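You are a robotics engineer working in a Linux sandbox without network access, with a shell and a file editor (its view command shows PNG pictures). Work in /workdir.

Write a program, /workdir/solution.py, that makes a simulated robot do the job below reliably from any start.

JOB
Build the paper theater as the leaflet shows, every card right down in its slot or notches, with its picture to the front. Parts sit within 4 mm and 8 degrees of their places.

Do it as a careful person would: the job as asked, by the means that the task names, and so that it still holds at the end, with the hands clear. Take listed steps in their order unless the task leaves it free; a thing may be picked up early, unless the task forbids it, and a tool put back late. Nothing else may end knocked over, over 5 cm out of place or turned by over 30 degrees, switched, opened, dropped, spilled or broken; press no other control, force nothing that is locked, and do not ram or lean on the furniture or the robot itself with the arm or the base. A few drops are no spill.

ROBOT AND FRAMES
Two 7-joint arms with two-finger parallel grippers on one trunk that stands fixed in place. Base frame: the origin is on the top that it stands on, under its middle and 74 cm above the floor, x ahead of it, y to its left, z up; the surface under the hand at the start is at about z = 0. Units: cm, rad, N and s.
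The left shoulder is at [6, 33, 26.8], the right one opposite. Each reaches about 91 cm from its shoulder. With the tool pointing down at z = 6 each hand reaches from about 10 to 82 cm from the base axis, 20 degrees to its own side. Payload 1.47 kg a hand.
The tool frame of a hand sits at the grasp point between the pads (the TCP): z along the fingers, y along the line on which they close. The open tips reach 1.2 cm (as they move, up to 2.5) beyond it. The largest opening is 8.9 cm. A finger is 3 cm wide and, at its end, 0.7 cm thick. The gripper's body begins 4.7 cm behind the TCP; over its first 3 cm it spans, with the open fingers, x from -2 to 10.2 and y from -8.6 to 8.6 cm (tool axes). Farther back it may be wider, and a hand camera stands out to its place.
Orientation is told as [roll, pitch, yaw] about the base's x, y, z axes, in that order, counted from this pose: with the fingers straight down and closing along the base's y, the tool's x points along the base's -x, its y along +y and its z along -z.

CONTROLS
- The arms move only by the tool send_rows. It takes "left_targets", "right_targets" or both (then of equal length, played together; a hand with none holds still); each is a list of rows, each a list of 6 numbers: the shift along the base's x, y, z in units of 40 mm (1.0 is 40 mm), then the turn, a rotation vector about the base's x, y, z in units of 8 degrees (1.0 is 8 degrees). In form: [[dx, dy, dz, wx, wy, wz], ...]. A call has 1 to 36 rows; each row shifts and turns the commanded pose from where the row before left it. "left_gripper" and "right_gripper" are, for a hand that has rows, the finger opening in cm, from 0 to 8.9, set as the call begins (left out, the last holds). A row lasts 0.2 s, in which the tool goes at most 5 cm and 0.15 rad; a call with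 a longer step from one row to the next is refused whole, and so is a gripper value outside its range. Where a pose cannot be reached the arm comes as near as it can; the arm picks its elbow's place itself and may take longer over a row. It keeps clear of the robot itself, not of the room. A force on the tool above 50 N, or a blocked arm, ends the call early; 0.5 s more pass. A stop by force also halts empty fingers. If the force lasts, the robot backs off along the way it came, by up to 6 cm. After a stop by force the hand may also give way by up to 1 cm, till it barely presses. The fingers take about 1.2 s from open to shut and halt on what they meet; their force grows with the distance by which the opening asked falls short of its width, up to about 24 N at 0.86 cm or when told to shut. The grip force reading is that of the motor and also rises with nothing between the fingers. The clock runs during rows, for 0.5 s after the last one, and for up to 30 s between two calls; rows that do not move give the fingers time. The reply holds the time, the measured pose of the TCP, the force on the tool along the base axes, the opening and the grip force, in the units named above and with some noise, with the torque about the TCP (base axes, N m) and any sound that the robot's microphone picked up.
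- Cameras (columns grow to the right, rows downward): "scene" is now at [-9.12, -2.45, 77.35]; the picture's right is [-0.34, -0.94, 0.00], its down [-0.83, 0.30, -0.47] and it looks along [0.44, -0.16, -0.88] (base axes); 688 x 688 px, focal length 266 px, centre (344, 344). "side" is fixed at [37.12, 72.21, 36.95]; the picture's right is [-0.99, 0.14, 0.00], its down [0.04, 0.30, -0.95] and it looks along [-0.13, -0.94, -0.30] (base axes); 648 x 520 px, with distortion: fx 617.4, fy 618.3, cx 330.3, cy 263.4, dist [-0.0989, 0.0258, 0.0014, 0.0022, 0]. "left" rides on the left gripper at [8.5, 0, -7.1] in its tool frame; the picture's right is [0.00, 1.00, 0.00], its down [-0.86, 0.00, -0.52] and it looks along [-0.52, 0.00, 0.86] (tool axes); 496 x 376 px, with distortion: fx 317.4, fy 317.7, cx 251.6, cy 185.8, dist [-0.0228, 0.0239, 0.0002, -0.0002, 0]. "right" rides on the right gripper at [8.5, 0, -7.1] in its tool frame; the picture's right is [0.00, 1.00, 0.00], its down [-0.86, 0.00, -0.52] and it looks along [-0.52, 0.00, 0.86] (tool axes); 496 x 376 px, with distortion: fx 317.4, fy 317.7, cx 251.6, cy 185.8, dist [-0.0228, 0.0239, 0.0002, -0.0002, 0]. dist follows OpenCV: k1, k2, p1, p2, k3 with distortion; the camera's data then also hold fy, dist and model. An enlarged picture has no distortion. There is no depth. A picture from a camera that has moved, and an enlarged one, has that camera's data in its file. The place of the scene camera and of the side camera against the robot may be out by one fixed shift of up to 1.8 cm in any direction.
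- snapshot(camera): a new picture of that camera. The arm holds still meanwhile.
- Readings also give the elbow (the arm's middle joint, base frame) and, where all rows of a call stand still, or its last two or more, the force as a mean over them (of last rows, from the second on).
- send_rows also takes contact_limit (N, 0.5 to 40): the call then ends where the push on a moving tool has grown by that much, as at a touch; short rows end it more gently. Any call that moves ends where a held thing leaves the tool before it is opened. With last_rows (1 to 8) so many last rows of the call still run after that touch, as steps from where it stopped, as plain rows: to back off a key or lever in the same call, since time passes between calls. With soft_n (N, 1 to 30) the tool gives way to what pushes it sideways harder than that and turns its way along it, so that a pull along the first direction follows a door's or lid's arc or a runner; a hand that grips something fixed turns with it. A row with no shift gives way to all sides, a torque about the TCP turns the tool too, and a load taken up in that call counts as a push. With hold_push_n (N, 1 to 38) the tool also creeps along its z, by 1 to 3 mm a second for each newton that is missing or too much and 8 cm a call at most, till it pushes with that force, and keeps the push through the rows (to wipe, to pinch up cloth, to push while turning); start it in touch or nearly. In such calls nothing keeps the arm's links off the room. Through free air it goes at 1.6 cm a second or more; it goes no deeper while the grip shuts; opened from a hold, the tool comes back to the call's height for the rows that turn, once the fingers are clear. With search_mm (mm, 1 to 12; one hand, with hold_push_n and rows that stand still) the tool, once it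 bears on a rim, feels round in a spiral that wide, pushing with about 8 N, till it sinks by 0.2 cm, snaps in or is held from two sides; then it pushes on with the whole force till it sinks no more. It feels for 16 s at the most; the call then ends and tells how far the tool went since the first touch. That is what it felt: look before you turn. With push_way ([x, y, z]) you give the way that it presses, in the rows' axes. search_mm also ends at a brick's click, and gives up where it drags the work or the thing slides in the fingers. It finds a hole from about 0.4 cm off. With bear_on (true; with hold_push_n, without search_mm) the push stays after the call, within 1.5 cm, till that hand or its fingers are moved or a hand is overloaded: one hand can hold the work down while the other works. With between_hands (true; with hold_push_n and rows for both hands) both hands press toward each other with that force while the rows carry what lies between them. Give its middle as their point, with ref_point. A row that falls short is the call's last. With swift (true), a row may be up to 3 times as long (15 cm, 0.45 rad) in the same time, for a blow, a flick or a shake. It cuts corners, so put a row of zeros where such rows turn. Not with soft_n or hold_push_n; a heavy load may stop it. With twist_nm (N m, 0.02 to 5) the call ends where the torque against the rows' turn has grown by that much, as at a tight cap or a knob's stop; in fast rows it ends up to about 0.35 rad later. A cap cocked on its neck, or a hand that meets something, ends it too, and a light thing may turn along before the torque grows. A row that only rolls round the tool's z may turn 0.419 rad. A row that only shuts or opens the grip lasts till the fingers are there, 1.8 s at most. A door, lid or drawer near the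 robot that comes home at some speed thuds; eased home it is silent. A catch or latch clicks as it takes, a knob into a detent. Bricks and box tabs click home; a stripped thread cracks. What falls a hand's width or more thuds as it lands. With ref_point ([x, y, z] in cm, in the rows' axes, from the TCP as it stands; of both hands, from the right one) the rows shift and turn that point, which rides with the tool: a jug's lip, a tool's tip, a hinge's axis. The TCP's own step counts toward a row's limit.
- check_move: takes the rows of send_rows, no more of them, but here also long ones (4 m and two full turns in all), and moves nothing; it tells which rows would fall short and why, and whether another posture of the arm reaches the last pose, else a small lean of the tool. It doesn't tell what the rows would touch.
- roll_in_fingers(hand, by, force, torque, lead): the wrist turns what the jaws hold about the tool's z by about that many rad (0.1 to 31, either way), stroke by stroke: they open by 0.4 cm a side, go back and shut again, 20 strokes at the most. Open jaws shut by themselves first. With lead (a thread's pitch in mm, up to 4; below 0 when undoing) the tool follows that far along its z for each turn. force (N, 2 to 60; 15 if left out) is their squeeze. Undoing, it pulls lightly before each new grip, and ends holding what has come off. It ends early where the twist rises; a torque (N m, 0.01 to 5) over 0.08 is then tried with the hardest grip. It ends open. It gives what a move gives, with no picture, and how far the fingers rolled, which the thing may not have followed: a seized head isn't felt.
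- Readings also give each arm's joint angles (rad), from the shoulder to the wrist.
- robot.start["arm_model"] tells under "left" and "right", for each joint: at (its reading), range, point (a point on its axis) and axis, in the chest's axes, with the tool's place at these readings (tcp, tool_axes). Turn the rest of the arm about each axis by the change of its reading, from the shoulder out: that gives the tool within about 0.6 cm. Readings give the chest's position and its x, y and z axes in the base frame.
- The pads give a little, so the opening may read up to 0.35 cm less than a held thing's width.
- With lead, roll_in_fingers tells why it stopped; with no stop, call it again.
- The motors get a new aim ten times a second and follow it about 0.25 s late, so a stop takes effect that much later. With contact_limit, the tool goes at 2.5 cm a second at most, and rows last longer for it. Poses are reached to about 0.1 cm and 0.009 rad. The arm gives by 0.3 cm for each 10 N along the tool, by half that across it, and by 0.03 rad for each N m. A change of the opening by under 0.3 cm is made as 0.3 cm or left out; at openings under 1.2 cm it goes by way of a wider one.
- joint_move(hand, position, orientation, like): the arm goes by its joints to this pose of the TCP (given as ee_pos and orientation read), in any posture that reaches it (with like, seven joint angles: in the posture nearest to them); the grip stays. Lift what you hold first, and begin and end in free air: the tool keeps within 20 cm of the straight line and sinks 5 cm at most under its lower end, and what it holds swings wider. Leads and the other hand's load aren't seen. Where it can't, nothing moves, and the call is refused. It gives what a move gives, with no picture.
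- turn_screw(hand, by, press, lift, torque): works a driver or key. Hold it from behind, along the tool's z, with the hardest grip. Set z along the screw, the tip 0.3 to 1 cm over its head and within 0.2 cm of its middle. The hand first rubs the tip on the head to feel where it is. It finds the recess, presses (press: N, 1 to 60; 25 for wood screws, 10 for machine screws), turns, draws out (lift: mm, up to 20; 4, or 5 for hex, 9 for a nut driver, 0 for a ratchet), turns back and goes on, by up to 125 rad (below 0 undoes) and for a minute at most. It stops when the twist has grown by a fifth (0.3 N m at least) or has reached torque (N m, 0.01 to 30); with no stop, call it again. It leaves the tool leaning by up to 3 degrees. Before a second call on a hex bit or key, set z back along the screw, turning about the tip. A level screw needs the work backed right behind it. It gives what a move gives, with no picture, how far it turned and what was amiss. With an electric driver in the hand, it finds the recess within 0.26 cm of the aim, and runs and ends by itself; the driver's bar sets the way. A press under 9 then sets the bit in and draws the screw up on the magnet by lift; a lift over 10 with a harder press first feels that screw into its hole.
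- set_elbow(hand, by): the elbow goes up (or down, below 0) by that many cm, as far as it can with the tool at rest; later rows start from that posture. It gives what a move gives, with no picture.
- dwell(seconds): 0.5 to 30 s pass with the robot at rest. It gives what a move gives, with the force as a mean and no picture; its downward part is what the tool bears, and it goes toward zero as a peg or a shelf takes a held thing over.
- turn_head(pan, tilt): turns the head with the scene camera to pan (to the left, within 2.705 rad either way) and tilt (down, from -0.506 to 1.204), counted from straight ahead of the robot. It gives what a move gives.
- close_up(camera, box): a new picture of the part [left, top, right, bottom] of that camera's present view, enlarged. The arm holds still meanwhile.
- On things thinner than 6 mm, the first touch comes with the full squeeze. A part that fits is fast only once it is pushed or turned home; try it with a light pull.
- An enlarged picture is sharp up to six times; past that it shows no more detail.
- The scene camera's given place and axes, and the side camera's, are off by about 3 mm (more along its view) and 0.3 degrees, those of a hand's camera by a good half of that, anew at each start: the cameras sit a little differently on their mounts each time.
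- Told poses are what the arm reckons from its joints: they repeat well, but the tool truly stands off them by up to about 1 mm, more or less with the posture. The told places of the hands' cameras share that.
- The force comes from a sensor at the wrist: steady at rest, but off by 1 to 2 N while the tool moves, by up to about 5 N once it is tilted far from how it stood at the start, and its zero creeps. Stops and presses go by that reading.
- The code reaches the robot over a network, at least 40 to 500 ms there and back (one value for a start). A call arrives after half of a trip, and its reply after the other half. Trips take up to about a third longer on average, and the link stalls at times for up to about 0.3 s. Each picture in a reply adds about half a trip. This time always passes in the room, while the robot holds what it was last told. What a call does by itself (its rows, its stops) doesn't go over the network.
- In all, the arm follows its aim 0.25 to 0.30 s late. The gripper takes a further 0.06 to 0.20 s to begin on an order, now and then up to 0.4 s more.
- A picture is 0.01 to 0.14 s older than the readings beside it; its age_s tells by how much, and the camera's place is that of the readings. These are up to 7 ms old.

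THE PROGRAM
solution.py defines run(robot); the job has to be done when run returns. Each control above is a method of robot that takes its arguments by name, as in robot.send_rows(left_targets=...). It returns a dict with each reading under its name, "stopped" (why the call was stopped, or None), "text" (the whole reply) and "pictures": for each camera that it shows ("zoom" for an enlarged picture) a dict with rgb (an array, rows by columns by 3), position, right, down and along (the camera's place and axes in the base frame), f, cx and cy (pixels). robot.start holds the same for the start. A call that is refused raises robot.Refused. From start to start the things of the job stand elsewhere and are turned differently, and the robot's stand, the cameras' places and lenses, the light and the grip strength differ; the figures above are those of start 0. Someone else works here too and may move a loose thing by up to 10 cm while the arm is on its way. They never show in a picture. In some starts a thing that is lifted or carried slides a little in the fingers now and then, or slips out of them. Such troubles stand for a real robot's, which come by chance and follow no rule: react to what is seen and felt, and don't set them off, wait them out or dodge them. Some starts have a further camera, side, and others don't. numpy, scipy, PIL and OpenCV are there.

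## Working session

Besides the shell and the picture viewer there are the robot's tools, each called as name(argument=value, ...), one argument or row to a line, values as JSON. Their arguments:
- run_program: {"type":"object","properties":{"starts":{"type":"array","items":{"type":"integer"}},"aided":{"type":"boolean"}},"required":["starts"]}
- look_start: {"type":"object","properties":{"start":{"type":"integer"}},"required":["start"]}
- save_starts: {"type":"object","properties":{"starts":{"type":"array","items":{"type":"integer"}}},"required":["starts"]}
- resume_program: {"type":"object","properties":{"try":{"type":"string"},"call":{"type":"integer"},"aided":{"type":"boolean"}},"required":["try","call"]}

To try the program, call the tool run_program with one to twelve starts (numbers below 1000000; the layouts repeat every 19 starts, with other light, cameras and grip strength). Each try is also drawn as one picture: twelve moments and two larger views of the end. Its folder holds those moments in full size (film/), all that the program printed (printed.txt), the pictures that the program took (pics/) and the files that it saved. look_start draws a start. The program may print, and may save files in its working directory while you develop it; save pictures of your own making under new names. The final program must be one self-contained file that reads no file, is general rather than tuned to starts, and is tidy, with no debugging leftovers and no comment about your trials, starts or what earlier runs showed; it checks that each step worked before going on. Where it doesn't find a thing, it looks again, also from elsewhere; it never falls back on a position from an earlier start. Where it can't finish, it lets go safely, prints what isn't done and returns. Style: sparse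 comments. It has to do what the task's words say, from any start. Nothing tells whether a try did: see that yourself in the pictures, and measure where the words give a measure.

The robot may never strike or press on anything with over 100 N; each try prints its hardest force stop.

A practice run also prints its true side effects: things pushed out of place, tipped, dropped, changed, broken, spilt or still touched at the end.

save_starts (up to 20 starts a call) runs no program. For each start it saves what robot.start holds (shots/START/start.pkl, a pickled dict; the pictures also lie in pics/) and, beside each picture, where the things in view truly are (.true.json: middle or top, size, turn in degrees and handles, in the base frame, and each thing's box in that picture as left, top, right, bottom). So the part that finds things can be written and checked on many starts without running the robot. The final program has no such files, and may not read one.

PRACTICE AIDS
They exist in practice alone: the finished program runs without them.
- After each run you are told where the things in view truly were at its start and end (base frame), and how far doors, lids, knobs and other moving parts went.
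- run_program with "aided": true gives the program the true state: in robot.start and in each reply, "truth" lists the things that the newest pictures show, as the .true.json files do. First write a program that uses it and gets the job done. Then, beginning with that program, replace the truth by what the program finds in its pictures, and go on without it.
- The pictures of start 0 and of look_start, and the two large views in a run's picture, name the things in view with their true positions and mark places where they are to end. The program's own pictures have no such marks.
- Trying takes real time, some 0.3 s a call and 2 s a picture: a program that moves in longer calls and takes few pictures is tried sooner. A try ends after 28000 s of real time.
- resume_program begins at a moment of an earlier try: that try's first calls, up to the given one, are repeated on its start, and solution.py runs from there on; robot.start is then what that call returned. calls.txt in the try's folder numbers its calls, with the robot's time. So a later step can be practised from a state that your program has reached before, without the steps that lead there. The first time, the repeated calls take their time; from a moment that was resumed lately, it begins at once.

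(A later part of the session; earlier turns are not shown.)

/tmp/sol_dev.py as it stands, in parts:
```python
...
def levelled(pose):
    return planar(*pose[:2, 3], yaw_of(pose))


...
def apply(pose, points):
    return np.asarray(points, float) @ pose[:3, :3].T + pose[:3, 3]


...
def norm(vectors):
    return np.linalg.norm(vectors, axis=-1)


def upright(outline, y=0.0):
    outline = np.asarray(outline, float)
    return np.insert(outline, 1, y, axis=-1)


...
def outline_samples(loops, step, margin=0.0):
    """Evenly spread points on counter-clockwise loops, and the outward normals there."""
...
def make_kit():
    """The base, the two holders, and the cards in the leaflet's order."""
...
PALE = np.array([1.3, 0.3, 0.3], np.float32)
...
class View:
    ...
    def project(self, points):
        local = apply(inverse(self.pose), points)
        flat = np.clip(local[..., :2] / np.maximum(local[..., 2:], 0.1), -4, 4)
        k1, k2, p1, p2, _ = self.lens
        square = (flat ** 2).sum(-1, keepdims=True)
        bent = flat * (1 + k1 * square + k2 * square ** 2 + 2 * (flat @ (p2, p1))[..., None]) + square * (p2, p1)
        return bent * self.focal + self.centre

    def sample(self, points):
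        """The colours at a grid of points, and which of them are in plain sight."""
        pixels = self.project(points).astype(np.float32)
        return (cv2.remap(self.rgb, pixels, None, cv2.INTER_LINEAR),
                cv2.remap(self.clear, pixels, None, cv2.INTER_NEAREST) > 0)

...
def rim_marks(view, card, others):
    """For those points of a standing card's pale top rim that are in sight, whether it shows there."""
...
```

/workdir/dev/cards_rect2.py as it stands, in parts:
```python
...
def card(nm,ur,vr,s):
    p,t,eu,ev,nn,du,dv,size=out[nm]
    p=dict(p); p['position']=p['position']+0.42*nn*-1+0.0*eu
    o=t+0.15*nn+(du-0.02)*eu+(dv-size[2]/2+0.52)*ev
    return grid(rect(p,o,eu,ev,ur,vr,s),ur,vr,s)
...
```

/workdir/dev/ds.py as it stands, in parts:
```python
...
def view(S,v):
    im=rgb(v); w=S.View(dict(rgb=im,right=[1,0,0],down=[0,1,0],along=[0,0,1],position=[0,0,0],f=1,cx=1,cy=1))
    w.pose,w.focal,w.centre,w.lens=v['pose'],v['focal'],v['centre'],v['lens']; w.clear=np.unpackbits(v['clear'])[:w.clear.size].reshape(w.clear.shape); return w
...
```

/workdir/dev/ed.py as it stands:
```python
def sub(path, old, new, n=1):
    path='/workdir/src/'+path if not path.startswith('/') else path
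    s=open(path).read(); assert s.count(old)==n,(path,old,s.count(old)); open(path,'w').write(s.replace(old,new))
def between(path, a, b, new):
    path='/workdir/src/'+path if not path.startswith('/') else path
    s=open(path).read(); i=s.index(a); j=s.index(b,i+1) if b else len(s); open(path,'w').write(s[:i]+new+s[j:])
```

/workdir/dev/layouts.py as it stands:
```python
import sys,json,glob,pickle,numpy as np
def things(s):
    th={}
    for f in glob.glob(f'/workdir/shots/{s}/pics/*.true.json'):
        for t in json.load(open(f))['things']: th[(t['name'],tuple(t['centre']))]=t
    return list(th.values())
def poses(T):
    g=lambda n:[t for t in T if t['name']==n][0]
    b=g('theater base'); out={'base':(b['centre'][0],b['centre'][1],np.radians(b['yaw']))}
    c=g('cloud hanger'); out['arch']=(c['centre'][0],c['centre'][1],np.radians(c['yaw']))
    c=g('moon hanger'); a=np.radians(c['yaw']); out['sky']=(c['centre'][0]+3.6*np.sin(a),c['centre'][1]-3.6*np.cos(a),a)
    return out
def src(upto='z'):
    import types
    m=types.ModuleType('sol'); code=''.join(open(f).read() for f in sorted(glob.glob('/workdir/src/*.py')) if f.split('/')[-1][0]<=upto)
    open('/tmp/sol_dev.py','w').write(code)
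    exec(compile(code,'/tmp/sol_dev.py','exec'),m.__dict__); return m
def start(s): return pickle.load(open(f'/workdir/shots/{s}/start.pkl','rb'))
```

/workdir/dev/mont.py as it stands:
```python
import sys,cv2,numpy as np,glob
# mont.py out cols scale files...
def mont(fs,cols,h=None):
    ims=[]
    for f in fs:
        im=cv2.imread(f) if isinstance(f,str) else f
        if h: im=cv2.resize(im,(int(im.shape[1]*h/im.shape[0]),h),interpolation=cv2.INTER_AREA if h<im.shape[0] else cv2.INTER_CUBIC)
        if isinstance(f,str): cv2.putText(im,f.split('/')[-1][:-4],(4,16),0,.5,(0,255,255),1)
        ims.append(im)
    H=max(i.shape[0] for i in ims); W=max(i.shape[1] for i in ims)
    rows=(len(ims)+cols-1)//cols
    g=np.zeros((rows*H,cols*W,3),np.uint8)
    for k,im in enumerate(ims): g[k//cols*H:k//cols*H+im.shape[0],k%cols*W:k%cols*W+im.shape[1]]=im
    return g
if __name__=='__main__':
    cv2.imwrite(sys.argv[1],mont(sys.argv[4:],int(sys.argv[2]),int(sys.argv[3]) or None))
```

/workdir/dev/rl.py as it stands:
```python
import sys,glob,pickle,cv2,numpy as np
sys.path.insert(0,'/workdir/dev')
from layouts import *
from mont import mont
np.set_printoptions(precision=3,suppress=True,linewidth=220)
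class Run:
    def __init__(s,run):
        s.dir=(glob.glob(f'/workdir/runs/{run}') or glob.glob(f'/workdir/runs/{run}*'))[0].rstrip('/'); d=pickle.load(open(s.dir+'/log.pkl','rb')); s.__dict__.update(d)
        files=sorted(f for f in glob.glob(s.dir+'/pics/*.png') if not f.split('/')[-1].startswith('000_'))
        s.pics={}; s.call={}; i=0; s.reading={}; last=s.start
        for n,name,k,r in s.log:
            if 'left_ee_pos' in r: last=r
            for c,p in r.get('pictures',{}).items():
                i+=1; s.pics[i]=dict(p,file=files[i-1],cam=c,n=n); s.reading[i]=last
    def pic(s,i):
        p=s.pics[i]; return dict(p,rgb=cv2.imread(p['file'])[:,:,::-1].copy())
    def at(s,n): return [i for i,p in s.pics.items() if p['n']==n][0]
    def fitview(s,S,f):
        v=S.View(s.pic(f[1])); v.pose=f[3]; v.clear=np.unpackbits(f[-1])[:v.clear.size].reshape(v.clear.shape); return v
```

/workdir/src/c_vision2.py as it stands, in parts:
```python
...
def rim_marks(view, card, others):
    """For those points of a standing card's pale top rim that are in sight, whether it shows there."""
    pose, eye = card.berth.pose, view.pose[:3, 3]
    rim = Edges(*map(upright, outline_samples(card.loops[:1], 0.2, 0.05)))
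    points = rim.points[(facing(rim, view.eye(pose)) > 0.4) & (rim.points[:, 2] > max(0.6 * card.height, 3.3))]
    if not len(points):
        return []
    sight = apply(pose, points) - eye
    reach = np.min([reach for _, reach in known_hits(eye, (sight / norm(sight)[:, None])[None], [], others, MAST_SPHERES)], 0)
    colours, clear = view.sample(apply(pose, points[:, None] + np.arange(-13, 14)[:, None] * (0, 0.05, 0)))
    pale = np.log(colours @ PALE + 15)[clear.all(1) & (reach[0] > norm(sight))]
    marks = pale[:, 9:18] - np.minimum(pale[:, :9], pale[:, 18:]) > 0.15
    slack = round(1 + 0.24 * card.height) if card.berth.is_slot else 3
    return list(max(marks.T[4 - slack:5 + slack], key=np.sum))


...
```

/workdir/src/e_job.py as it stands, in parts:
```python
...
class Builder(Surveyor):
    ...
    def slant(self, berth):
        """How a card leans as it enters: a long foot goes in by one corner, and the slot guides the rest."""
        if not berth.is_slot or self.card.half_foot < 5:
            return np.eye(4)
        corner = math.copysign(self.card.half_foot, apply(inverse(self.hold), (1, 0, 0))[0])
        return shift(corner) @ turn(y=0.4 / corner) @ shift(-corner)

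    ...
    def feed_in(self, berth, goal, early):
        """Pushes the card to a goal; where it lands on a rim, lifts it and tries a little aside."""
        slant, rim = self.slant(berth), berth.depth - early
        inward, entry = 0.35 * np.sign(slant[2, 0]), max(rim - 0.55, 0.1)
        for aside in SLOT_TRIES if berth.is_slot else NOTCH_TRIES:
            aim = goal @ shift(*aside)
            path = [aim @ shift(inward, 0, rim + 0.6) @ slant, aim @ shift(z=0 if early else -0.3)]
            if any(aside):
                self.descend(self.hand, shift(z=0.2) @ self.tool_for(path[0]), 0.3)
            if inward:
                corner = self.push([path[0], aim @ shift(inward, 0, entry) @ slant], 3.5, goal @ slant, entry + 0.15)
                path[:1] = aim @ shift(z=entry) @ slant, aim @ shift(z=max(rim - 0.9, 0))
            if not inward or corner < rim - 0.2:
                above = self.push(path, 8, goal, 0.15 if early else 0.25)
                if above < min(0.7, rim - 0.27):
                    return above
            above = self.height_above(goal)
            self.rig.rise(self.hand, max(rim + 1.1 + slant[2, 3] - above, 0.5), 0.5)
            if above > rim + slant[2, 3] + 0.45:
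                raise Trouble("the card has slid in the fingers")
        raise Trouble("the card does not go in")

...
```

View /tmp/v.png

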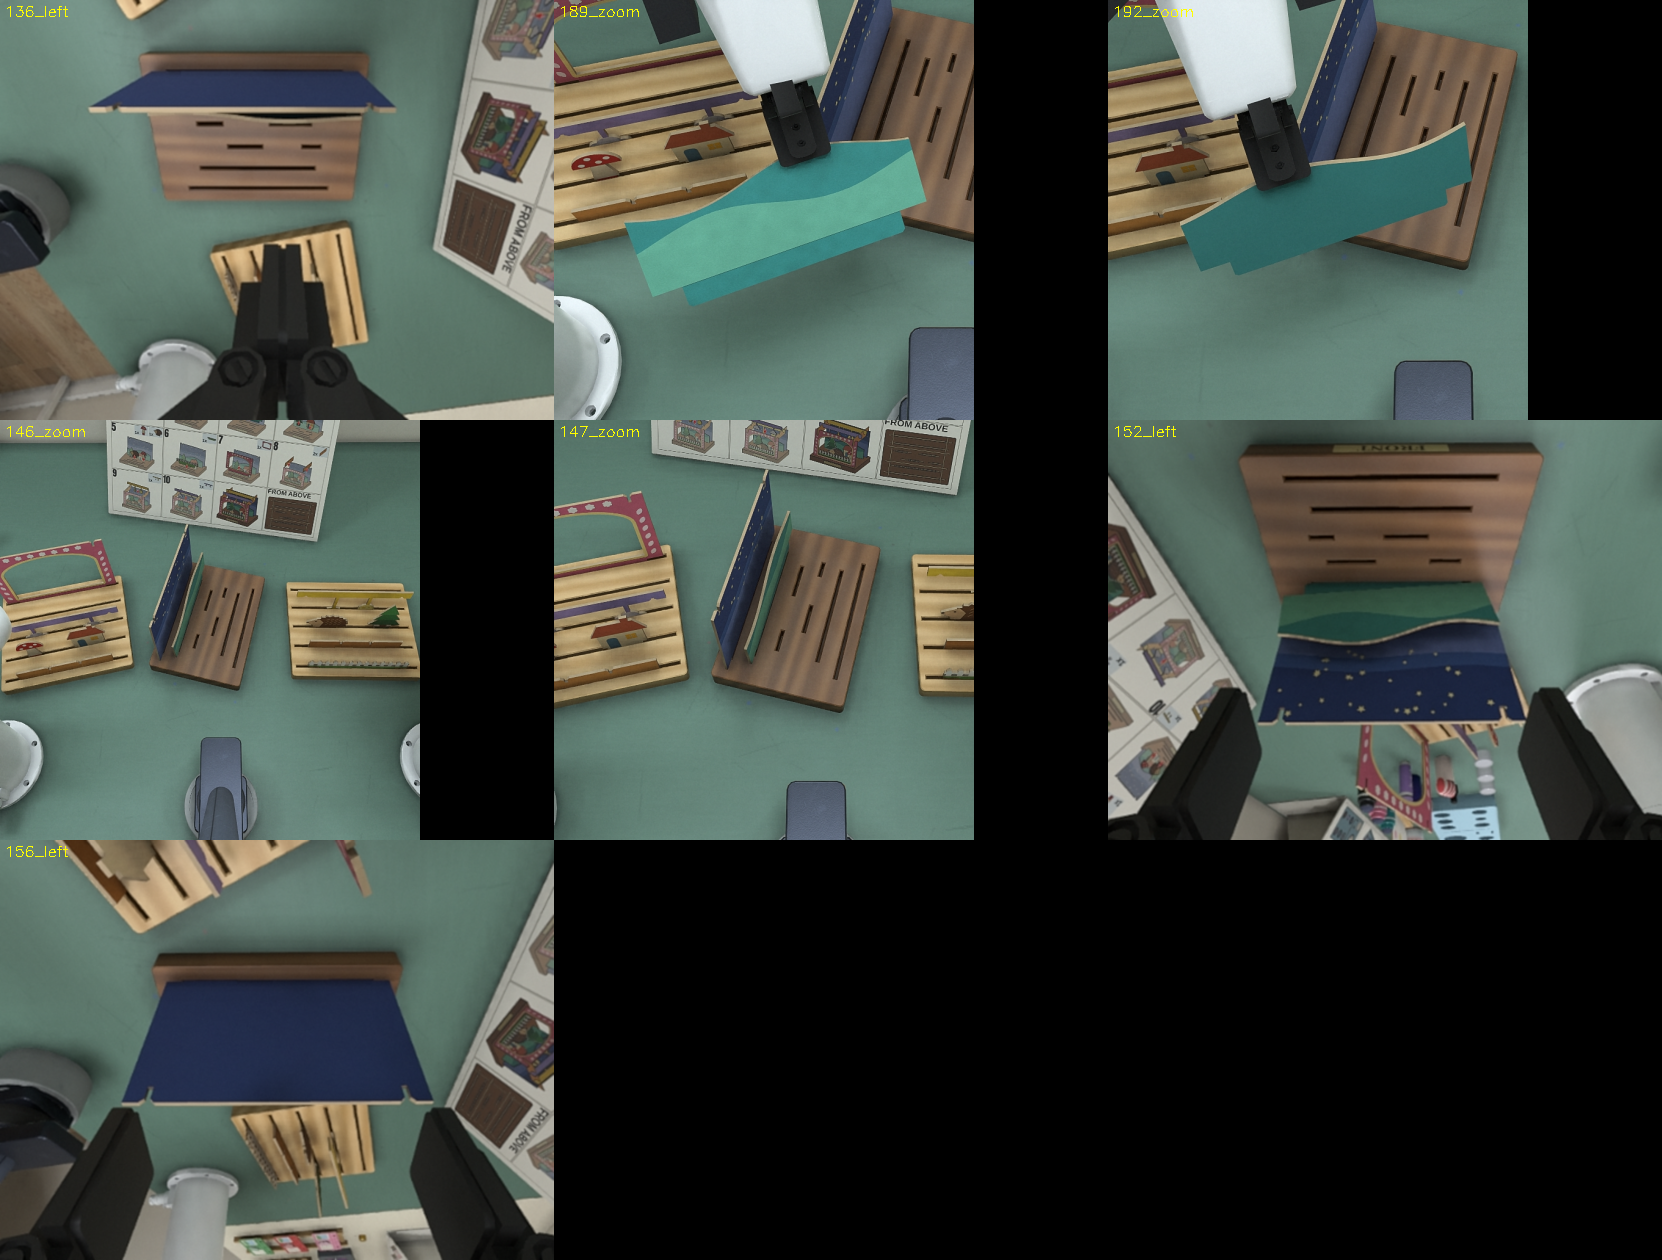

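```bash
cd /workdir && for d in runs/037_* runs/034_* runs/033_* runs/030_*; do echo "## $d"; awk '/^== /{p=0} /^== hill/{p=1} p' $d/log.txt | grep -E '^==|show q|line|fed|pressed' | cut -c1-130 | head -14; done 2>/dev/null | awk 'NR<=110'
```

```text
## runs/037_start39
== hill #69 t148 left cost 1.4 lean -36 u -9.7
  #83 show q0.98 d [-0.084 -0.001] 0.53° raw [-0.21 -0.08]
    #91 line STOP z2.27 err [-0.01  0.03  0.02] [-4. -4.  5.] F [0.0, -0.1, 0.6] 0.32 3.5
    #92 line ok   z2.01 err [0.01 0.04 0.26] [ -2. -12.   3.] F [-3.3, 1.2, 3.1] 0.28 8
    #95 line ok   z2.27 err [ 0.04 -0.03  0.01] [-4.  0.  4.] F [0.1, -0.7, -0.5] 0.28 3.5
    #96 line ok   z2.00 err [0.02 0.05 0.23] [ 3. -9.  7.] F [-0.8, 1.0, 3.7] 0.28 8
    #99 line STOP z2.68 err [ 0.06 -0.12  0.46] [-5. -1. -4.] F [0.1, 0.4, 0.8] 0.28 3.5
    #100 line STOP z2.68 err [ 0.05 -0.14  0.46] [-5. -1. -4.] F [-0.2, 0.0, 1.1] 0.28 3.5
    #103 line ok   z2.26 err [-0.02  0.09 -0.01] [6. 1. 4.] F [0.5, 1.4, 0.4] 0.28 3.5
    #104 line ok   z1.89 err [-0.    0.05  0.13] [ 4. -7.  1.] F [0.2, 1.7, 3.4] 0.28 8
  fed 0.13
    #112 line STOP z11.69 err [-0.03  0.01 -1.64] [-4. -2. -2.] F [-0.1, 0.3, 1.3] 0.0 4
    #113 line STOP z11.69 err [-0.01  0.01 -1.64] [-4. -2. -2.] F [0.3, 0.4, 2.0] 0.0 10
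    #205 line STOP z2.41 err [-0.01  0.07 -1.16] [-2.  2.  1.] F [0.2, -0.4, 1.0] 6.0 6
## runs/037_start42
== hill #71 t156 left cost 9.6 lean -36 u -9.7
  #85 show q0.98 d [-0.062  0.   ] -0.23° raw [-0.16  0.01]
    #91 line ok   z1.76 err [0.   0.05 0.11] [-3. -3.  1.] F [-0.3, 0.1, 0.3] 0.27 3.5
    #92 line ok   z0.59 err [0.07 0.   0.39] [ -6. -15.  -2.] F [-1.5, -0.1, 6.7] 0.27 8
  fed 0.09
== hill #95 t217 right cost 10.5 lean 30 u 9.7
  #111 show q1.00 d [ 0.021 -0.   ] -0.13° raw [ 0.05 -0.05]
    #119 line ok   z1.64 err [ 0.01  0.07 -0.  ] [ 0. -4. -2.] F [-0.5, -0.1, 0.1] 0.27 3.5
    #120 line STOP z0.59 err [-0.04  0.    0.39] [-2. 10. -1.] F [-0.8, 0.1, 0.6] 0.27 8
  fed 0.09
== hill #123 t287 right cost 8.7 lean 0 u 2.4
  #135 show q0.95 d [0.03 0.  ] 0.49° raw [0.08 0.03]
    #141 line ok   z2.28 err [-0.   -0.04  0.04] [-3. -1.  2.] F [-0.9, 0.2, 0.6] 0.27 3.5
    #142 line ok   z1.87 err [-0.   -0.    0.12] [-0.  1. -0.] F [-0.2, -1.2, 3.5] 0.27 8
## runs/037_start46
== hill #70 t161 left cost 9.1 lean -36 u -9.7
  #84 show q0.99 d [ 0.067 -0.001] -0.56° raw [0.17 0.14]
    #92 line ok   z1.68 err [0.01 0.08 0.03] [-2. -2.  5.] F [0.0, 0.2, -0.5] 0.27 3.5
    #93 line ok   z0.34 err [0.08 0.06 0.14] [ 0. -8.  2.] F [0.0, -0.1, 1.1] 0.33 8
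  fed -0.16
== hill #96 t226 right cost 6.3 lean -0 u 2.4
  #111 show q1.00 d [-0.016 -0.   ] 0.13° raw [-0.04  0.1 ]
    #117 line ok   z2.25 err [ 0.02 -0.03  0.01] [ 1.  1. -1.] F [0.7, -0.3, 0.1] 0.27 3.5
    #118 line ok   z1.86 err [-0.07  0.04  0.1 ] [ 2. 10.  2.] F [1.9, -0.5, 2.7] 0.27 8
  fed 0.10
    #126 line STOP z10.57 err [ 0.02  0.04 -0.52] [3. 0. 4.] F [-0.3, 0.3, 1.0] 0.0 4
  pressed -0.08
## runs/037_start47
== hill #70 t150 left cost 1.6 lean 36 u 9.7
  #86 show q0.93 d [-0.094 -0.   ] 0.11° raw [-0.23  0.06]
    #94 line ok   z2.09 err [-0.01  0.02  0.04] [ 5.  6. -1.] F [0.8, 0.8, -0.4] 0.28 3.5
    #95 line STOP z0.72 err [-0.03  0.05  0.32] [ 0.  8. -4.] F [0.8, 0.1, 1.1] 0.28 8
  fed 0.02
    #103 line STOP z10.58 err [-0.01  0.02 -0.53] [ 1. -0. -2.] F [0.3, -0.2, 1.2] 0.0 4
  pressed -0.07
## runs/037_start50
== hill #70 t172 left cost 1.4 lean 36 u 9.7
  #86 show q0.92 d [-0.056 -0.   ] 0.05° raw [-0.14  0.04]
    #94 line ok   z2.30 err [ 0.03 -0.01  0.06] [1. 2. 4.] F [-0.8, -1.3, 0.2] 0.27 3.5
    #95 line ok   z1.75 err [ 0.02  0.01 -0.01] [3. 2. 3.] F [0.2, -0.1, 1.7] 0.31 8
  fed -0.01
    #106 line STOP z10.64 err [ 0.03  0.03 -0.59] [3. 2. 2.] F [-0.6, 0.4, 0.5] 0.0 4
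  pressed -0.01
## runs/037_start51
== hill #93 t214 left cost 0.9 lean 36 u 9.7
  #111 show q0.95 d [-0.017 -0.   ] 0.35° raw [-0.04  0.03]
    #119 line ok   z2.08 err [-0.    0.06  0.03] [ 3.  0. -5.] F [-1.9, 0.4, -0.1] 0.27 3.5
    #120 line STOP z0.72 err [-0.02  0.04  0.32] [ 2.  3. -3.] F [-1.2, 0.8, 0.8] 0.27 8
  fed 0.02
    #131 line STOP z10.62 err [ 0.08 -0.01 -0.57] [ 0.  2. -2.] F [0.3, 0.3, 0.6] 0.0 4
  pressed -0.03
## runs/037_start54
== hill #72 t178 left cost 0.6 lean -36 u -9.7
  #85 show q1.00 d [0.042 0.   ] 0.04° raw [ 0.1  -0.03]
    #91 line ok   z1.99 err [-0.08  0.01 -0.05] [-3. -1.  3.] F [0.2, 1.2, 0.4] 0.28 3.5
    #92 line ok   z0.74 err [-0.02  0.05  0.34] [ 2. -6.  1.] F [-1.2, 3.3, 7.4] 0.33 8
  fed 0.04
    #100 line STOP z10.60 err [ 0.03 -0.05 -0.55] [ 3. -1. -0.] F [0.1, 0.0, 0.5] 0.0 4
  pressed -0.05
## runs/037_start56
== hill #68 t138 right cost 3.9 lean 30 u 9.7
  #80 show q0.91 d [-0.103 -0.   ] 0.13° raw [-0.26 -0.03]
    #86 line ok   z2.21 err [ 0.06 -0.08 -0.03] [-5. -4. -2.] F [-0.4, -1.1, 0.3] 0.28 3.5
    #87 line ok   z1.83 err [ 0.05 -0.09  0.09] [-3.  5.  2.] F [-0.9, -1.3, 0.7] 0.32 8
  fed 0.09
    #95 line STOP z10.66 err [ 0.06  0.04 -0.61] [ 2. -1.  0.] F [-0.1, -0.3, 1.1] 0.0 4
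  pressed 0.01
## runs/034_start1
== hill #86 t212 left cost 1.4 lean -36 u -9.7
  #100 show q0.98 d [-0.002 -0.   ] 0.40° raw [-0.01 -0.15]
    #108 line STOP z2.27 err [0.02 0.03 0.42] [ 0. -3.  4.] F [0.4, -0.1, 0.4] 0.29 3.5
    #111 line STOP z2.24 err [ 0.05 -0.08  0.39] [-0. -3. -3.] F [0.5, 0.1, 0.5] 0.31 3.5
    #114 line STOP z2.76 err [ 0.11 -0.09  0.94] [-3. -3. -1.] F [0.5, -0.1, -0.1] 0.29 3.5
    #117 line STOP z2.30 err [ 0.02 -0.    0.45] [-3. -3. -1.] F [0.1, 0.2, -0.3] 0.29 3.5
    #120 line STOP z2.69 err [ 0.04 -0.01  0.85] [ 4.  1. -1.] F [0.0, -0.9, 0.2] 0.29 3.5
    #123 line STOP z2.24 err [-0.   -0.06  0.37] [-3. -1.  0.] F [0.7, -1.0, 0.1] 0.29 3.5
    #126 line STOP z2.72 err [-0.01 -0.05  0.91] [-4.  0. -0.] F [-0.3, -0.5, 0.2] 0.29 3.5
    #129 line STOP z2.27 err [0.01 0.08 0.4 ] [ 4.  1. -1.] F [0.5, -0.1, 0.3] 0.29 3.5
    #132 line STOP z2.71 err [ 0.04 -0.06  0.89] [-5.  1.  1.] F [0.0, -0.7, 0.1] 0.29 3.5
  #143 show q0.96 d [-0.007  0.09 ] -0.07° raw [-0.01  0.09]
    #151 line STOP z2.36 err [ 0.04 -0.01  0.51] [-1. -9.  2.] F [0.4, 0.1, 0.0] 0.29 3.5
    #154 line STOP z2.27 err [ 0.06 -0.08  0.41] [-2.  1. -1.] F [0.4, -1.6, 0.3] 0.31 3.5
## runs/034_start11
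== hill #67 t164 left cost 0.8 lean -36 u -9.7
  #81 show q1.00 d [-0.026  0.   ] -0.21° raw [-0.07  0.03]
    #87 line ok   z1.94 err [ 0.07 -0.    0.08] [-5. -5.  2.] F [0.1, 0.1, -0.2] 0.28 3.5
    #88 line ok   z0.71 err [0.03 0.03 0.31] [-6. -2. -0.] F [-1.2, 0.6, 5.1] 0.28 8
  fed 0.01
    #96 line STOP z10.62 err [-0.09 -0.02 -0.57] [-2. -2. -1.] F [0.2, -0.2, 1.0] 0.0 4
  pressed -0.03
## runs/034_start12
== hill #79 t171 left cost 1.5 lean -30 u -9.7
  #93 show q1.00 d [-0.017 -0.   ] 0.37° raw [-0.04  0.09]
    #99 line STOP z2.22 err [0.02 0.   0.37] [ 3. -2.  2.] F [0.1, -0.8, 0.1] 0.28 3.5
```

```bash
cd /workdir && cat src/b_arm.py
```

```text
# ---------------------------------------------------------------- the arms

TOOL_DOWN = np.diag([-1.0, 1, -1, 1])
TIP = 2.45

# Spheres (link, x, y, z, radius) round the right arm stretched upward, from its shoulder.
LINK_SPHERES = np.array([
    (0, 0, 0, -23, 5.5), (0, 0, 0, -17, 4.8), (0, 0, 0, -11, 4.8), (1, 0, 0, -5, 4.8), (1, 0, 0, 0, 5.3),
    (2, 0, 7, 0, 4.8), (2, 0, 7, 5.5, 4.6), (2, 0, 6.5, 11, 4.6), (2, 0, 0, 12, 4.8), (2, 0, 0, 17, 4.6),
    (3, 0, 0, 22, 4.8), (3, 2, 2, 26, 5), (3, 5.2, 2, 29.3, 5.2),
    (4, 5.2, -6.5, 29.3, 4.8), (4, -2.5, -6, 36.5, 4.8), (4, -2.5, 0, 37, 4.8), (4, -2.5, 0, 42.5, 4.6),
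    (4, -2.5, 0, 48, 4.4), (5, -2.5, -1, 53, 4.2), (5, -2.5, -4, 58.5, 3.8), (5, -2.5, -3.5, 63.5, 4.2),
    (6, -2.5, 2, 63.5, 4.2), (6, -6.5, 1, 63.5, 4.2), (6, -10.1, 0, 62, 4.2), (6, -10.1, 0, 68, 4.2)])
HAND_SPHERES = np.array([
    (0, 0, -16, 4.3), (0, 2, -12, 3.6), (0, -2, -12, 3.6), (0, 2.6, -7, 3.1), (0, -2.6, -7, 3.1),
    (0, 4.5, -4.2, 1.6), (0, -4.5, -4.2, 1.6), (0, 0, -2.5, 2.7), (0, 0, 0.8, 2),
    (9.3, 0, -8.2, 2.2), (6, 0, -10.8, 1.5), (-4.4, 0, -10, 2.5)])
MAST_SPHERES = np.array([(0, 0, 3.5, 5.5), (0, 0, 10.5, 3.5), (4, 0, 10.5, 2.4), (6, 1.2, 10.5, 1.5),
                         (6, -1.2, 10.5, 1.5), (-12, 0, 78, 9)]
                        + [(3.2 - 0.29 * z, 0, z, 2.8) for z in range(15, 72, 4)])


def other_hand(hand):
    return HANDS[1 - HANDS.index(hand)]


def hand_boxes(opening):
    """Boxes (x, x, y, y, z, z) round the gripper, in the tool frame."""
    gap = opening / 2
    sided = [(1.55, 0, 0.72, -1.6, TIP), (0.8, 0.7, 1.4, -1.9, 1.55), (1.4, 0.3, 1.7, -2.2, -1.6),
             (0.9, 1.2, 2.3, -2.8, -2.1), (1.4, 0.3, 2.0, -4.7, -2.2), (0.9, 1.8, 3.0, -4.2, -2.8),
             (0.65, 2.8, 5.25, -6, -3.45)]
    boxes = [(-x, x, *sorted((side * (gap + inner), side * (gap + outer))), back, front)
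             for x, inner, outer, back, front in sided for side in (-1, 1)]
    return np.array(boxes + [(-2.2, 2.2, -5.1, 5.1, -5.7, -4.7), (-2.7, 2.7, -5.1, 5.1, -10, -5.7),
                             (-3.7, 3.7, -4.9, 4.9, -19, -10),
                             (-5.8, -3, -2, 2, -11.9, -8.2), (7.6, 11, -1.3, 1.3, -9.9, -6.5),
                             (3, 9, -0.6, 0.6, -12.8, -9)])


def knuckles(opening):
    return np.array([(0, side * (opening / 2 + 5.25), -4.7) for side in (-1, 1)])


def box_distance(boxes, points):
    """The least distance from any of the points to any of the boxes; below 0 inside."""
    out = np.maximum(boxes[:, 0::2] - points[:, None], points[:, None] - boxes[:, 1::2])
    return (norm(np.maximum(out, 0)) + np.minimum(out.max(-1), 0)).min(initial=99.0)


def sphere_gap(a, b):
    """For each posture, the least gap between two sets of spheres (x, y, z, radius)."""
    p, q = a[..., :3], b[..., :3]
    distance = np.sqrt(np.abs((p * p).sum(-1)[..., None] + (q * q).sum(-1)[..., None, :] - 2 * p @ q.swapaxes(-1, -2)))
    return (distance - a[..., :, None, 3] - b[..., None, :, 3]).min((-1, -2))


class Kinematics:
    """One arm's joints, for many postures at a time."""

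    def __init__(self, name, start):
        model = start["arm_model"][name]
        chest = shift(*start["chest position"])
        chest[:3, :3] = np.array(start["chest axes"]).T
        self.side = 1 if name == "left" else -1
        self.low, self.high = np.array(model["range"]).T
        points, axes, undo = [], [], chest
        for point, axis, angle in zip(np.array(model["point"]), np.array(model["axis"]), model["at"]):
            axis = axis / norm(axis)
            points.append(apply(undo, point))
            axes.append(undo[:3, :3] @ axis)
            undo = undo @ shift(*point) @ turn(*(-angle * axis)) @ shift(*-point)
        self.points, self.axes = np.array(points), np.array(axes)
        self.skews = np.cross(np.eye(3), self.axes[:, None])
        tool = shift(*model["tcp"]) @ turn(*rotvec(np.array(model["tool_axes"]).T))
        self.tool = undo @ tool
        self.links = np.r_[LINK_SPHERES[:, 0].astype(int), [7] * len(HAND_SPHERES)]
        self.centres = np.vstack([self.points[0] + LINK_SPHERES[:, 1:4] * (1, -self.side, 1),
                                  apply(self.tool, HAND_SPHERES[:, :3])])
        self.radii = np.r_[LINK_SPHERES[:, 4], HAND_SPHERES[:, 3]]

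    def frames(self, q):
        sin, cos = np.sin(q)[..., None, None], np.cos(q)[..., None, None]
        steps = np.tile(np.eye(4), (len(q), 7, 1, 1))
        steps[..., :3, :3] += sin * self.skews + (1 - cos) * (self.skews @ self.skews)
        steps[..., :3, 3] = self.points - (steps[..., :3, :3] @ self.points[..., None])[..., 0]
        frames = [np.tile(np.eye(4), (len(q), 1, 1))]
        for joint in range(7):
            frames.append(frames[-1] @ steps[:, joint])
        return np.stack(frames, 1)

    def tool_poses(self, q):
        return self.frames(q)[:, 7] @ self.tool

    def spheres(self, q):
        frames = self.frames(q)[:, self.links]
        centres = (frames[..., :3, :3] @ self.centres[..., None])[..., 0] + frames[..., :3, 3]
        return np.concatenate([centres, np.broadcast_to(self.radii[:, None], (*centres.shape[:2], 1))], -1)

    def solve(self, q, pose, rounds, free=False):
        """Least-motion postures for a tool pose, which of them reach it, and how nimble they are."""
        for _ in range(rounds + 1):
            frames = self.frames(q)
            tool = frames[:, 7] @ self.tool
            error = np.hstack([(pose[:3, 3] - tool[:, :3, 3]) / 30,
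                               rotvec(pose[:3, :3] @ tool[:, :3, :3].transpose(0, 2, 1))])
            axes = (frames[:, :7, :3, :3] @ self.axes[..., None])[..., 0]
            points = (frames[:, :7, :3, :3] @ self.points[..., None])[..., 0] + frames[:, :7, :3, 3]
            jacobian = np.concatenate([np.cross(axes, tool[:, None, :3, 3] - points) / 30, axes], -1)
            square = jacobian.transpose(0, 2, 1) @ jacobian
            step = (jacobian @ np.linalg.solve(square + 1e-3 * np.eye(6), error[..., None]))[..., 0]
            q = q + step * np.minimum(1, 0.6 / (np.abs(step).max(1, keepdims=True) + 1e-9))
            if free:
                q[:, 0::2] = wrap(q[:, 0::2])
            q = np.clip(q, self.low + 0.02, self.high - 0.02)
        return q, norm(error) < 0.003, np.sqrt(np.abs(np.linalg.eigvalsh(square)[:, 0]))

    def seeds(self, pose):
        reach = pose[:3, 3] - 25 * pose[:3, 2] - self.points[0]
        bearing = -self.side * math.atan2(reach[1], reach[0])
        usual = [(wrap(bearing + swing), lean, -swing, 2.2, twist, 1.2)
                 for swing in np.linspace(-1.6, 1.6, 9) for lean, twist in ((-0.6, -0.3 * swing), (0.3, 0))]
        return np.array([(*seed, roll) for seed in usual for roll in (-1.5, 1.5)])

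    def joint_room(self, q):
        return np.minimum(q - self.low, self.high - q).min(-1)


def short_of(value, wanted):
    return np.maximum(wanted - value, 0)


Station = namedtuple("Station", "cost low posture")
Landing = namedtuple("Landing", "cost berth release station")
Plan = namedtuple("Plan", "cost hand hold pick landing")
CRUISE = 19.5
WALL = 62
TOO_COSTLY = 40
DETOUR = 9
DEEPEST_TOUCH = -0.25
PARKED = np.array([-1.25, -0.55, 0, 1.95, 0, 1.74, 0])
RELEASE_OPENING = 0.8
WIDE_OPEN = 8.8


def by_cost(option):
    return option.cost


def pick_opening(card):
    """Wide enough for a card that leans in its holder."""
    return 0.95 + 0.07 * card.height


def holding(grip, flip):
    """The card's pose in the frame of a tool that has this grip."""
    return inverse(shift(grip.u, 0, grip.z) @ turn(y=grip.lean) @ turn(z=flip) @ TOOL_DOWN @ shift(z=-TIP))


class Planner:
    """Chooses hands, grips and postures that keep clear of the robot and of what stands about."""

    def __init__(self, start, base, cards):
        self.arms = {hand: Kinematics(hand, start) for hand in HANDS}
        self.base, self.cards = base, cards
        self.random = np.random.default_rng(0)
        self.fixed = {hand: np.vstack([MAST_SPHERES, self.arms[other_hand(hand)].spheres(PARKED[None])[0] + (0, 0, 0, 2.2)])
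                      for hand in HANDS}

    def leaflet_gap(self, spheres):
        """The leaflet leans back from somewhere behind the base."""
        base = self.base
        foot = 43.0
        if base.pose is not None:
            foot = max(foot, base.pose[0, 3] + np.abs(base.pose[0, :2]) @ base.half_size + 1)
        x, z, radius = spheres[..., 0], spheres[..., 2], spheres[..., 3]
        return (np.maximum(0.81 * (foot - x) + 0.59 * z, z - 27) - radius).min(-1)

    def gaps(self, hand, q, carried=None, terrain=None):
        """The gaps of the arm and its load to the robot itself, to the room and to the table."""
        arm = self.arms[hand]
        spheres, links = arm.spheres(q), arm.links
        if carried is not None:
            tools = arm.tool_poses(q)
            load = carried @ tools[:, :3, :3].transpose(0, 2, 1) + tools[:, None, :3, 3]
            spheres = np.concatenate([spheres, np.pad(load, ((0, 0), (0, 0), (0, 1)))], 1)
            links = np.r_[links, [7] * len(carried)]
        body = np.minimum.reduce([sphere_gap(spheres[:, links >= 5], spheres[:, links <= 2]) - 1.3,
                                  sphere_gap(spheres[:, links == 7], spheres[:, (links == 3) | (links == 4)]),
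                                  sphere_gap(spheres[:, links >= 2], self.fixed[hand])])
        bottoms, wrist = spheres[..., 2] - spheres[..., 3], (links >= 3) & (links <= 6)
        if terrain:
            room = (bottoms - terrain.around(spheres))[:, wrist].min(1)
        else:
            room = np.minimum(self.leaflet_gap(spheres), bottoms[:, wrist].min(1) - 15)
        return body, np.minimum(room, (WALL - spheres[..., 0] - spheres[..., 3]).min(1)), bottoms[:, links == 7].min(1)

    def lacks(self, hand, paths, carried):
        """How much the three gaps fall short along paths of postures."""
        q = np.linspace(paths[:, :-1], paths[:, 1:], 12, axis=2)
        gaps = np.transpose(self.gaps(hand, q.reshape(-1, 7), carried))
        return short_of(gaps, (2, 1, 18)).reshape(len(paths), -1, 3)

    def detour(self, hand, straight, carried, allowed):
        """Bends a path by random changes of its inner postures, till it is clear."""
        arm, paths = self.arms[hand], straight[None]
        for spread in [0.5, 0.25, 0.1] + [1.2, 1.2, 0.6, 0.3, 0.15, 0.1] * 8:
            tries = paths[self.random.integers(len(paths), size=60)] if spread < 1 else np.tile(straight, (120, 1, 1))
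            changes = self.random.normal(size=(len(tries), 2, 7)) + 1.5 * self.random.normal(size=(len(tries), 1, 7))
            changes *= self.random.random((len(tries), 1, 7)) < 0.5
            tries[:, 1:3] += spread * changes * (0.3, 0.5, 0.5, 0.5, 0.6, 0.6, 1.2)
            paths = np.vstack([paths, np.clip(tries, arm.low + 0.03, arm.high - 0.03)])
            lack = self.lacks(hand, paths, carried)
            costs = 4 * lack.sum(2).mean(1) + 2 * lack.max(1).sum(1) + norm(np.diff(paths, axis=1)).sum(1)
            order = np.argsort(costs + 3 * (lack > allowed).any((1, 2)))
            paths = paths[order[:8]]
            if spread == 0.1 and (lack[order[0]] <= allowed).all():
                break
        return paths[0]

    def route(self, hand, start, goal, carried):
        """Postures through which the arm swings to a goal, clear of the robot and above all that stands about."""
        path = np.linspace(start, goal, 4)
        lack = self.lacks(hand, path[None], carried)[0]
        allowed = np.maximum(lack[0], lack[-1]) + 0.5
        path = path[[0, -1]] if (lack < np.minimum(allowed, (2, 9, 9))).all() else self.detour(hand, path, carried, allowed)
        for a, b in zip(path, path[1:]):
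            first, middle, last = self.arms[hand].tool_poses(np.linspace(a, b, 3))[:, :3, 3]
            yield from np.linspace(a, b, 2 + int(math.sqrt(norm(middle - (first + last) / 2) / 16)))[1:]

    def station(self, hand, low, rise=0.0, terrain=None, onward=(), carried=None):
        """The best posture from which the tool goes straight down to a pose, and on through others."""
        arm = self.arms[hand]
        lowest, reached, _ = arm.solve(arm.seeds(low), low, 18, free=True)
        cost = np.zeros(reached.sum())
        for poses in (onward, [shift(z=height) @ low for height in np.linspace(0, rise, 1 + math.ceil(rise / 5))]):
            q = lowest[reached]
            for pose in poses:
                if not (cost < 99).any():
                    return Station(99, low, None)
                q, there, nimble = arm.solve(q, pose, 3)
                body, room, _ = self.gaps(hand, q, carried, terrain)
                cost = np.maximum(cost, 99 * (~there | (body < 0) | (np.abs(q[:, 4]) > 2))
                                  + 0.6 * short_of(body, 4) ** 2 + 0.6 * short_of(room, 2) ** 2
                                  + 150 * short_of(arm.joint_room(q), 0.25) ** 2 + 200 * short_of(nimble, 0.2) ** 2
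                                  + 0.15 * (q[:, 2] ** 2 + q[:, 4] ** 2))
        return Station(cost.min(), low, q[cost.argmin()])

    def best_station(self, hand, poses):
        station = min((self.station(hand, pose) for pose in poses), key=by_cost)
        if station.cost > TOO_COSTLY:
            raise OutOfReach(f"the {hand} hand does not reach a place to look from")
        return station

    def show_stations(self, hand, load):
        """Stations in front of the boards at which either face of a held card is turned to the head camera."""
        side = self.arms[hand].side
        place = shift(15, 9 * side, 29) @ turn(z=deg(20) * side) @ turn(y=deg(30)) @ shift(z=short_of(11.5, load[:, 2].max()))
        stations = [self.station(hand, place @ turn(z=yaw) @ TOOL_DOWN) for yaw in (np.pi / 2, -np.pi / 2)]
        return [station for station in stations if station.cost < TOO_COSTLY]

    def view_station(self, hand, target, bearing):
        """A station from which a hand's camera looks at a point, slanting down along about this bearing."""
        best = Station(8, None, None)
        for cost, swerve, slant in ((0, 0, 15), (1, 25, 15), (1, -25, 15), (1.5, 0, 0), (3, 40, 10), (3, -40, 10)):
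            pose = shift(*target) @ turn(z=bearing + deg(swerve)) @ turn(y=-deg(slant)) @ TOOL_DOWN @ shift(4.5, 0, -22.5)
            if cost < best.cost and pose[0, 3] > 6:
                station = self.station(hand, shift(z=short_of(pose[2, 3], CRUISE + 2)) @ pose, carried=knuckles(WIDE_OPEN))
                best = min(best, station._replace(cost=station.cost + cost), key=by_cost)
        return best

    def card_gap(self, tool, opening, skip):
        """The gap of the gripper to the standing cards on its way down to a pose."""
        points = np.vstack([apply(card.berth.pose, card.points) for card in self.cards if card.berth and card is not skip])
        points = points[norm(points[:, :2] - tool[:2, 3]) < 20]
        boxes = hand_boxes(opening)
        return min(box_distance(boxes, apply(inverse(shift(z=up) @ tool), points))
                   for up in (0, 1, 2.5, 5, 8)) - HALF_THICK

    def card_station(self, card, hand, hold, pose, opening, wanted_gap, limit=TOO_COSTLY):
        """The station above the tool's pose for a card's pose; hold is the card's pose in the tool frame."""
        tool = pose @ inverse(hold)
        crowding = 20 * short_of(self.card_gap(tool, opening, card), wanted_gap) ** 2
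        if crowding > limit:
            return Station(99, tool, None)
        station = self.station(hand, tool, max(CRUISE - pose[2, 3], 9))
        return station._replace(cost=station.cost + crowding)

    def landing(self, card, hand, hold, seats, rests, limit=TOO_COSTLY):
        """The best berth for a card held so: a seat, or else a rest in a holder, where it can be taken anew."""
        best = Landing(limit, None, None, None)
        choices = ([(0, seat, release) for seat in seats for release in card.releases]
                   + [(DETOUR, rest, np.eye(4)) for rest in rests])
        for cost, berth, release in choices:
            pose = berth.pose @ release
            lowest = min(apply(pose @ inverse(hold), corners(box))[:, 2].min() for box in hand_boxes(RELEASE_OPENING))
            gap = self.card_gap(pose @ inverse(hold), RELEASE_OPENING, card)
            if cost < best.cost and lowest > berth.board.top + 0.05 and gap > DEEPEST_TOUCH:
                station = self.card_station(card, hand, hold, pose, RELEASE_OPENING, 0.3, best.cost - cost)
                best = min(best, Landing(cost + station.cost + release[2, 3], berth, release, station), key=by_cost)
        return best

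    def press_plan(self, card, joints):
        """The hand, the card's pose in its frame and the station for pressing on a card's highest point."""
        options = []
        for hand in HANDS:
            for yaw in np.radians([0, 90, 180, 270]):
                hold = inverse(shift(card.crown, 0, card.height) @ turn(z=yaw) @ TOOL_DOWN @ shift(z=-TIP))
                station = self.card_station(card, hand, hold, card.berth.pose, 0, 0.5)
                if station.cost < TOO_COSTLY:
                    options.append((station.cost + 0.3 * norm(station.posture - joints[hand]), hand, hold, station))
        if not options:
            raise Trouble("no hand reaches the card's top")
        return min(options, key=lambda option: option[0])[1:]

    def plan(self, card, failed):
        """The best way to take a card from its holder; ways like those that have failed count as worse."""
        places = [card.berth.pose[:3, 3], self.base.pose[:3, 3]]
        rests = [rest for rest in card.rests[::2] if rest.board is not card.berth.board]
        options = []
        for hand in HANDS:
            far = sum(short_of(55, norm(place - self.arms[hand].points[0])) for place in places)
            for grip in card.grips:
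                for flip in (0, np.pi):
                    hold = holding(grip, flip)
                    doubt = sum(2 + 6 * np.allclose(plan.hold, hold) for plan in failed if plan.hand == hand)
                    camera_above = hold[0, 2] > -0.1
                    if camera_above:
                        options.append((0.03 * far + grip.cost + doubt, hand, hold))
        best = Plan(TOO_COSTLY, *[None] * 4)
        for cost, hand, hold in sorted(options, key=lambda option: option[0]):
            if cost + 0.3 >= best.cost:
                break
            pick = self.card_station(card, hand, hold, card.berth.pose, pick_opening(card), 0.5, best.cost - cost)
            cost += pick.cost
            if cost < best.cost:
                landing = self.landing(card, hand, hold, card.seats, rests, best.cost - cost)
                if landing.berth:
                    best = Plan(cost + landing.cost, hand, hold, pick, landing)
        if best.hand is None:
            raise Trouble("no hand reaches both the card and its place")
        return best
```

```bash
cd /workdir && export OMP_NUM_THREADS=1 OPENBLAS_NUM_THREADS=1 && python3 - <<'E'
import sys; sys.path.insert(0,'dev')
from rl import *
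S=src(); base,holders,cards=S.make_kit()
R=Run('037_start39'); ims=[]
for f in R.fits:
    if f[0]=='board' and 350<=R.pics[f[1]]['n']<=363 and R.pics[f[1]]['cam']!='zoom':
        v=R.fitview(S,f); base.pose=S.levelled(f[7][0])
        for c in cards[:2]: c.berth=c.seats[0]
        m=S.rim_marks(v,cards[0],cards[1:2]); print(R.pics[f[1]]['n'],f[7][1:],np.mean(m),''.join('01'[int(x)] for x in m))
        im=cv2.resize(v.rgb.astype(np.uint8),None,fx=2,fy=2,interpolation=cv2.INTER_CUBIC)
        for q in v.project(S.apply(cards[0].berth.pose,S.upright(S.outline_samples(cards[0].loops,0.6)[0]))): cv2.circle(im,tuple(np.round(q*2+0.5).astype(int).tolist()),1,(255,0,0),-1)
        ims.append(im[:,:,::-1])
cv2.imwrite('/tmp/v.png',mont(ims,3,500))
E
```

```text
357 (np.float64(1.0), np.int64(138)) 0.9294117647058824 0001111111100111111111111111111111111111111111111111111111111111111111111111111111101
360 (np.float64(0.8169014084507042), np.int64(170)) 0.967032967032967 0111111111111111111111111111111111111111111111111111111111111111111111111111111111111111100
363 (np.float64(1.0), np.int64(139)) 0.38095238095238093 000000000000000000000010000110001100000011011100100100101111111111011100111001110000
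```

View /tmp/v.png

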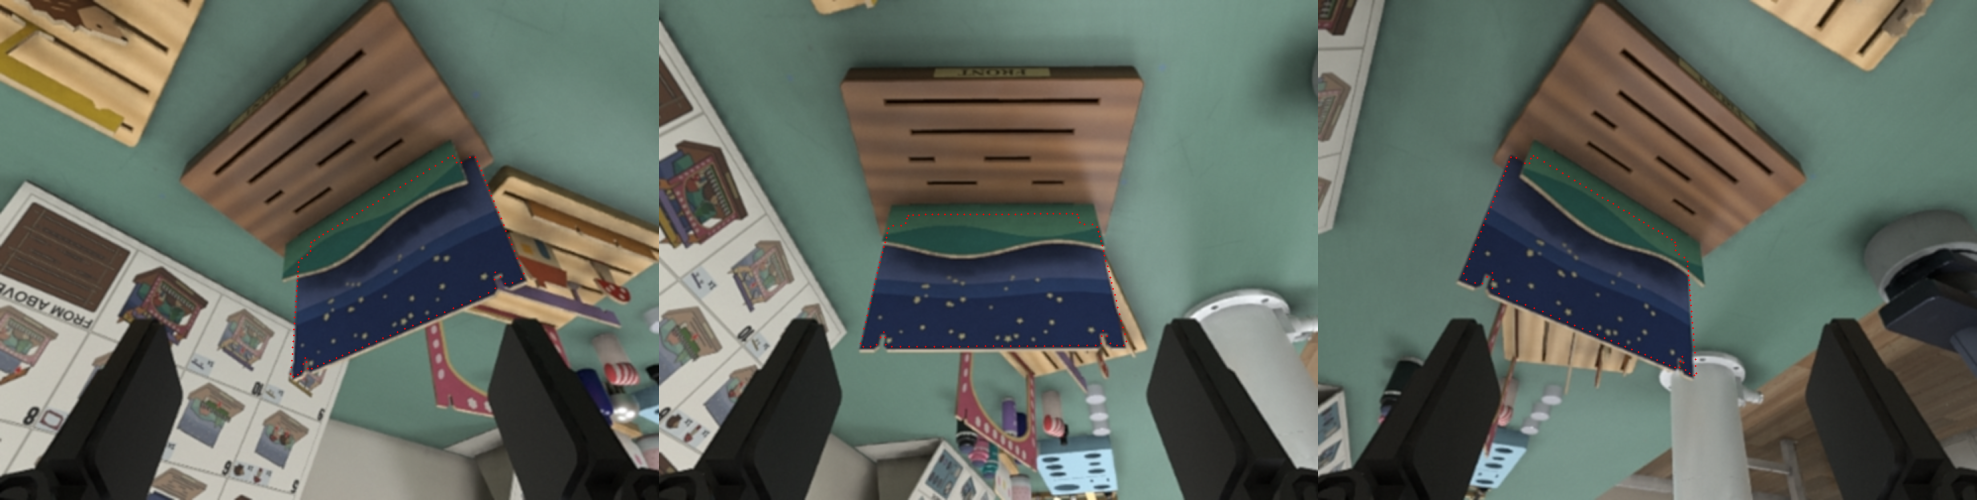

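```bash
cd /workdir && export OMP_NUM_THREADS=1 OPENBLAS_NUM_THREADS=1 && python3 - <<'E'
import sys; sys.path.insert(0,'dev')
from ed import *
sub('c_vision2.py',"""    colours, clear = view.sample(apply(pose, points[:, None] + np.arange(-13, 14)[:, None] * (0, 0.05, 0)))
    pale = np.log(colours @ PALE + 15)[clear.all(1) & (reach[0] > norm(sight))]
    marks = pale[:, 9:18] - np.minimum(pale[:, :9], pale[:, 18:]) > 0.15
    slack = round(1 + 0.24 * card.height) if card.berth.is_slot else 3
    return list(max(marks.T[4 - slack:5 + slack], key=np.sum))
""","""    lean = round(0.5 * card.height) if card.berth.is_slot else 4
    colours, clear = view.sample(apply(pose, points[:, None] + np.arange(-9 - lean, 10 + lean)[:, None] * (0, 0.05, 0)))
    pale = np.log(colours @ PALE + 15)[clear.all(1) & (reach[0] > norm(sight))]
    marks = pale[:, 9:-9] - np.minimum(pale[:, :-18], pale[:, 18:]) > 0.15
    return list(max(marks.T, key=np.sum))
""")
sub('e_job.py',"inward, entry = 0.35 * np.sign(slant[2, 0]), max(rim - 0.55, 0.1)","inward, entry = (0.1 if early else 0.35) * np.sign(slant[2, 0]), max(rim - 0.55, 0.1)")
E
python3 dev/t_insp2.py
```

```text
night sky      1.00 | 0.20 0.21 0.34 0.35
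hill           1.00 | 0.28 0.25 0.72 0.34
pine tree      0.98 | 0.95 0.82 0.47 0.30
cottage        0.97 | 0.45 0.24 0.38 0.39
hedgehog       0.98 | 0.64 0.54 0.76 0.65
toadstool      0.96 | 0.51 0.37 0.54 0.54
fence          0.82 | 0.91 1.00 0.87 0.82
night sky      1.00 | nan nan 0.77 0.77
hill           1.00 | 0.28 0.36 0.66 0.38
pine tree      1.00 | 1.00 1.00 0.50 0.21
cottage        1.00 | 0.94 0.45 0.68 0.35
hedgehog       0.96 | 0.49 0.51 0.68 0.63
toadstool      nan | nan nan nan nan
fence          0.84 | 0.95 1.00 0.85 0.83
stage arch     0.98 | 0.82 0.51 0.64 0.64
left rail      0.99 | 0.70 0.48 0.71 0.69
right rail     0.99 | 0.70 0.50 0.73 0.69
moon hanger    0.98 | 0.09 0.07 0.33 0.32
cloud hanger   0.98 | 0.08 0.24 0.37 0.37
```

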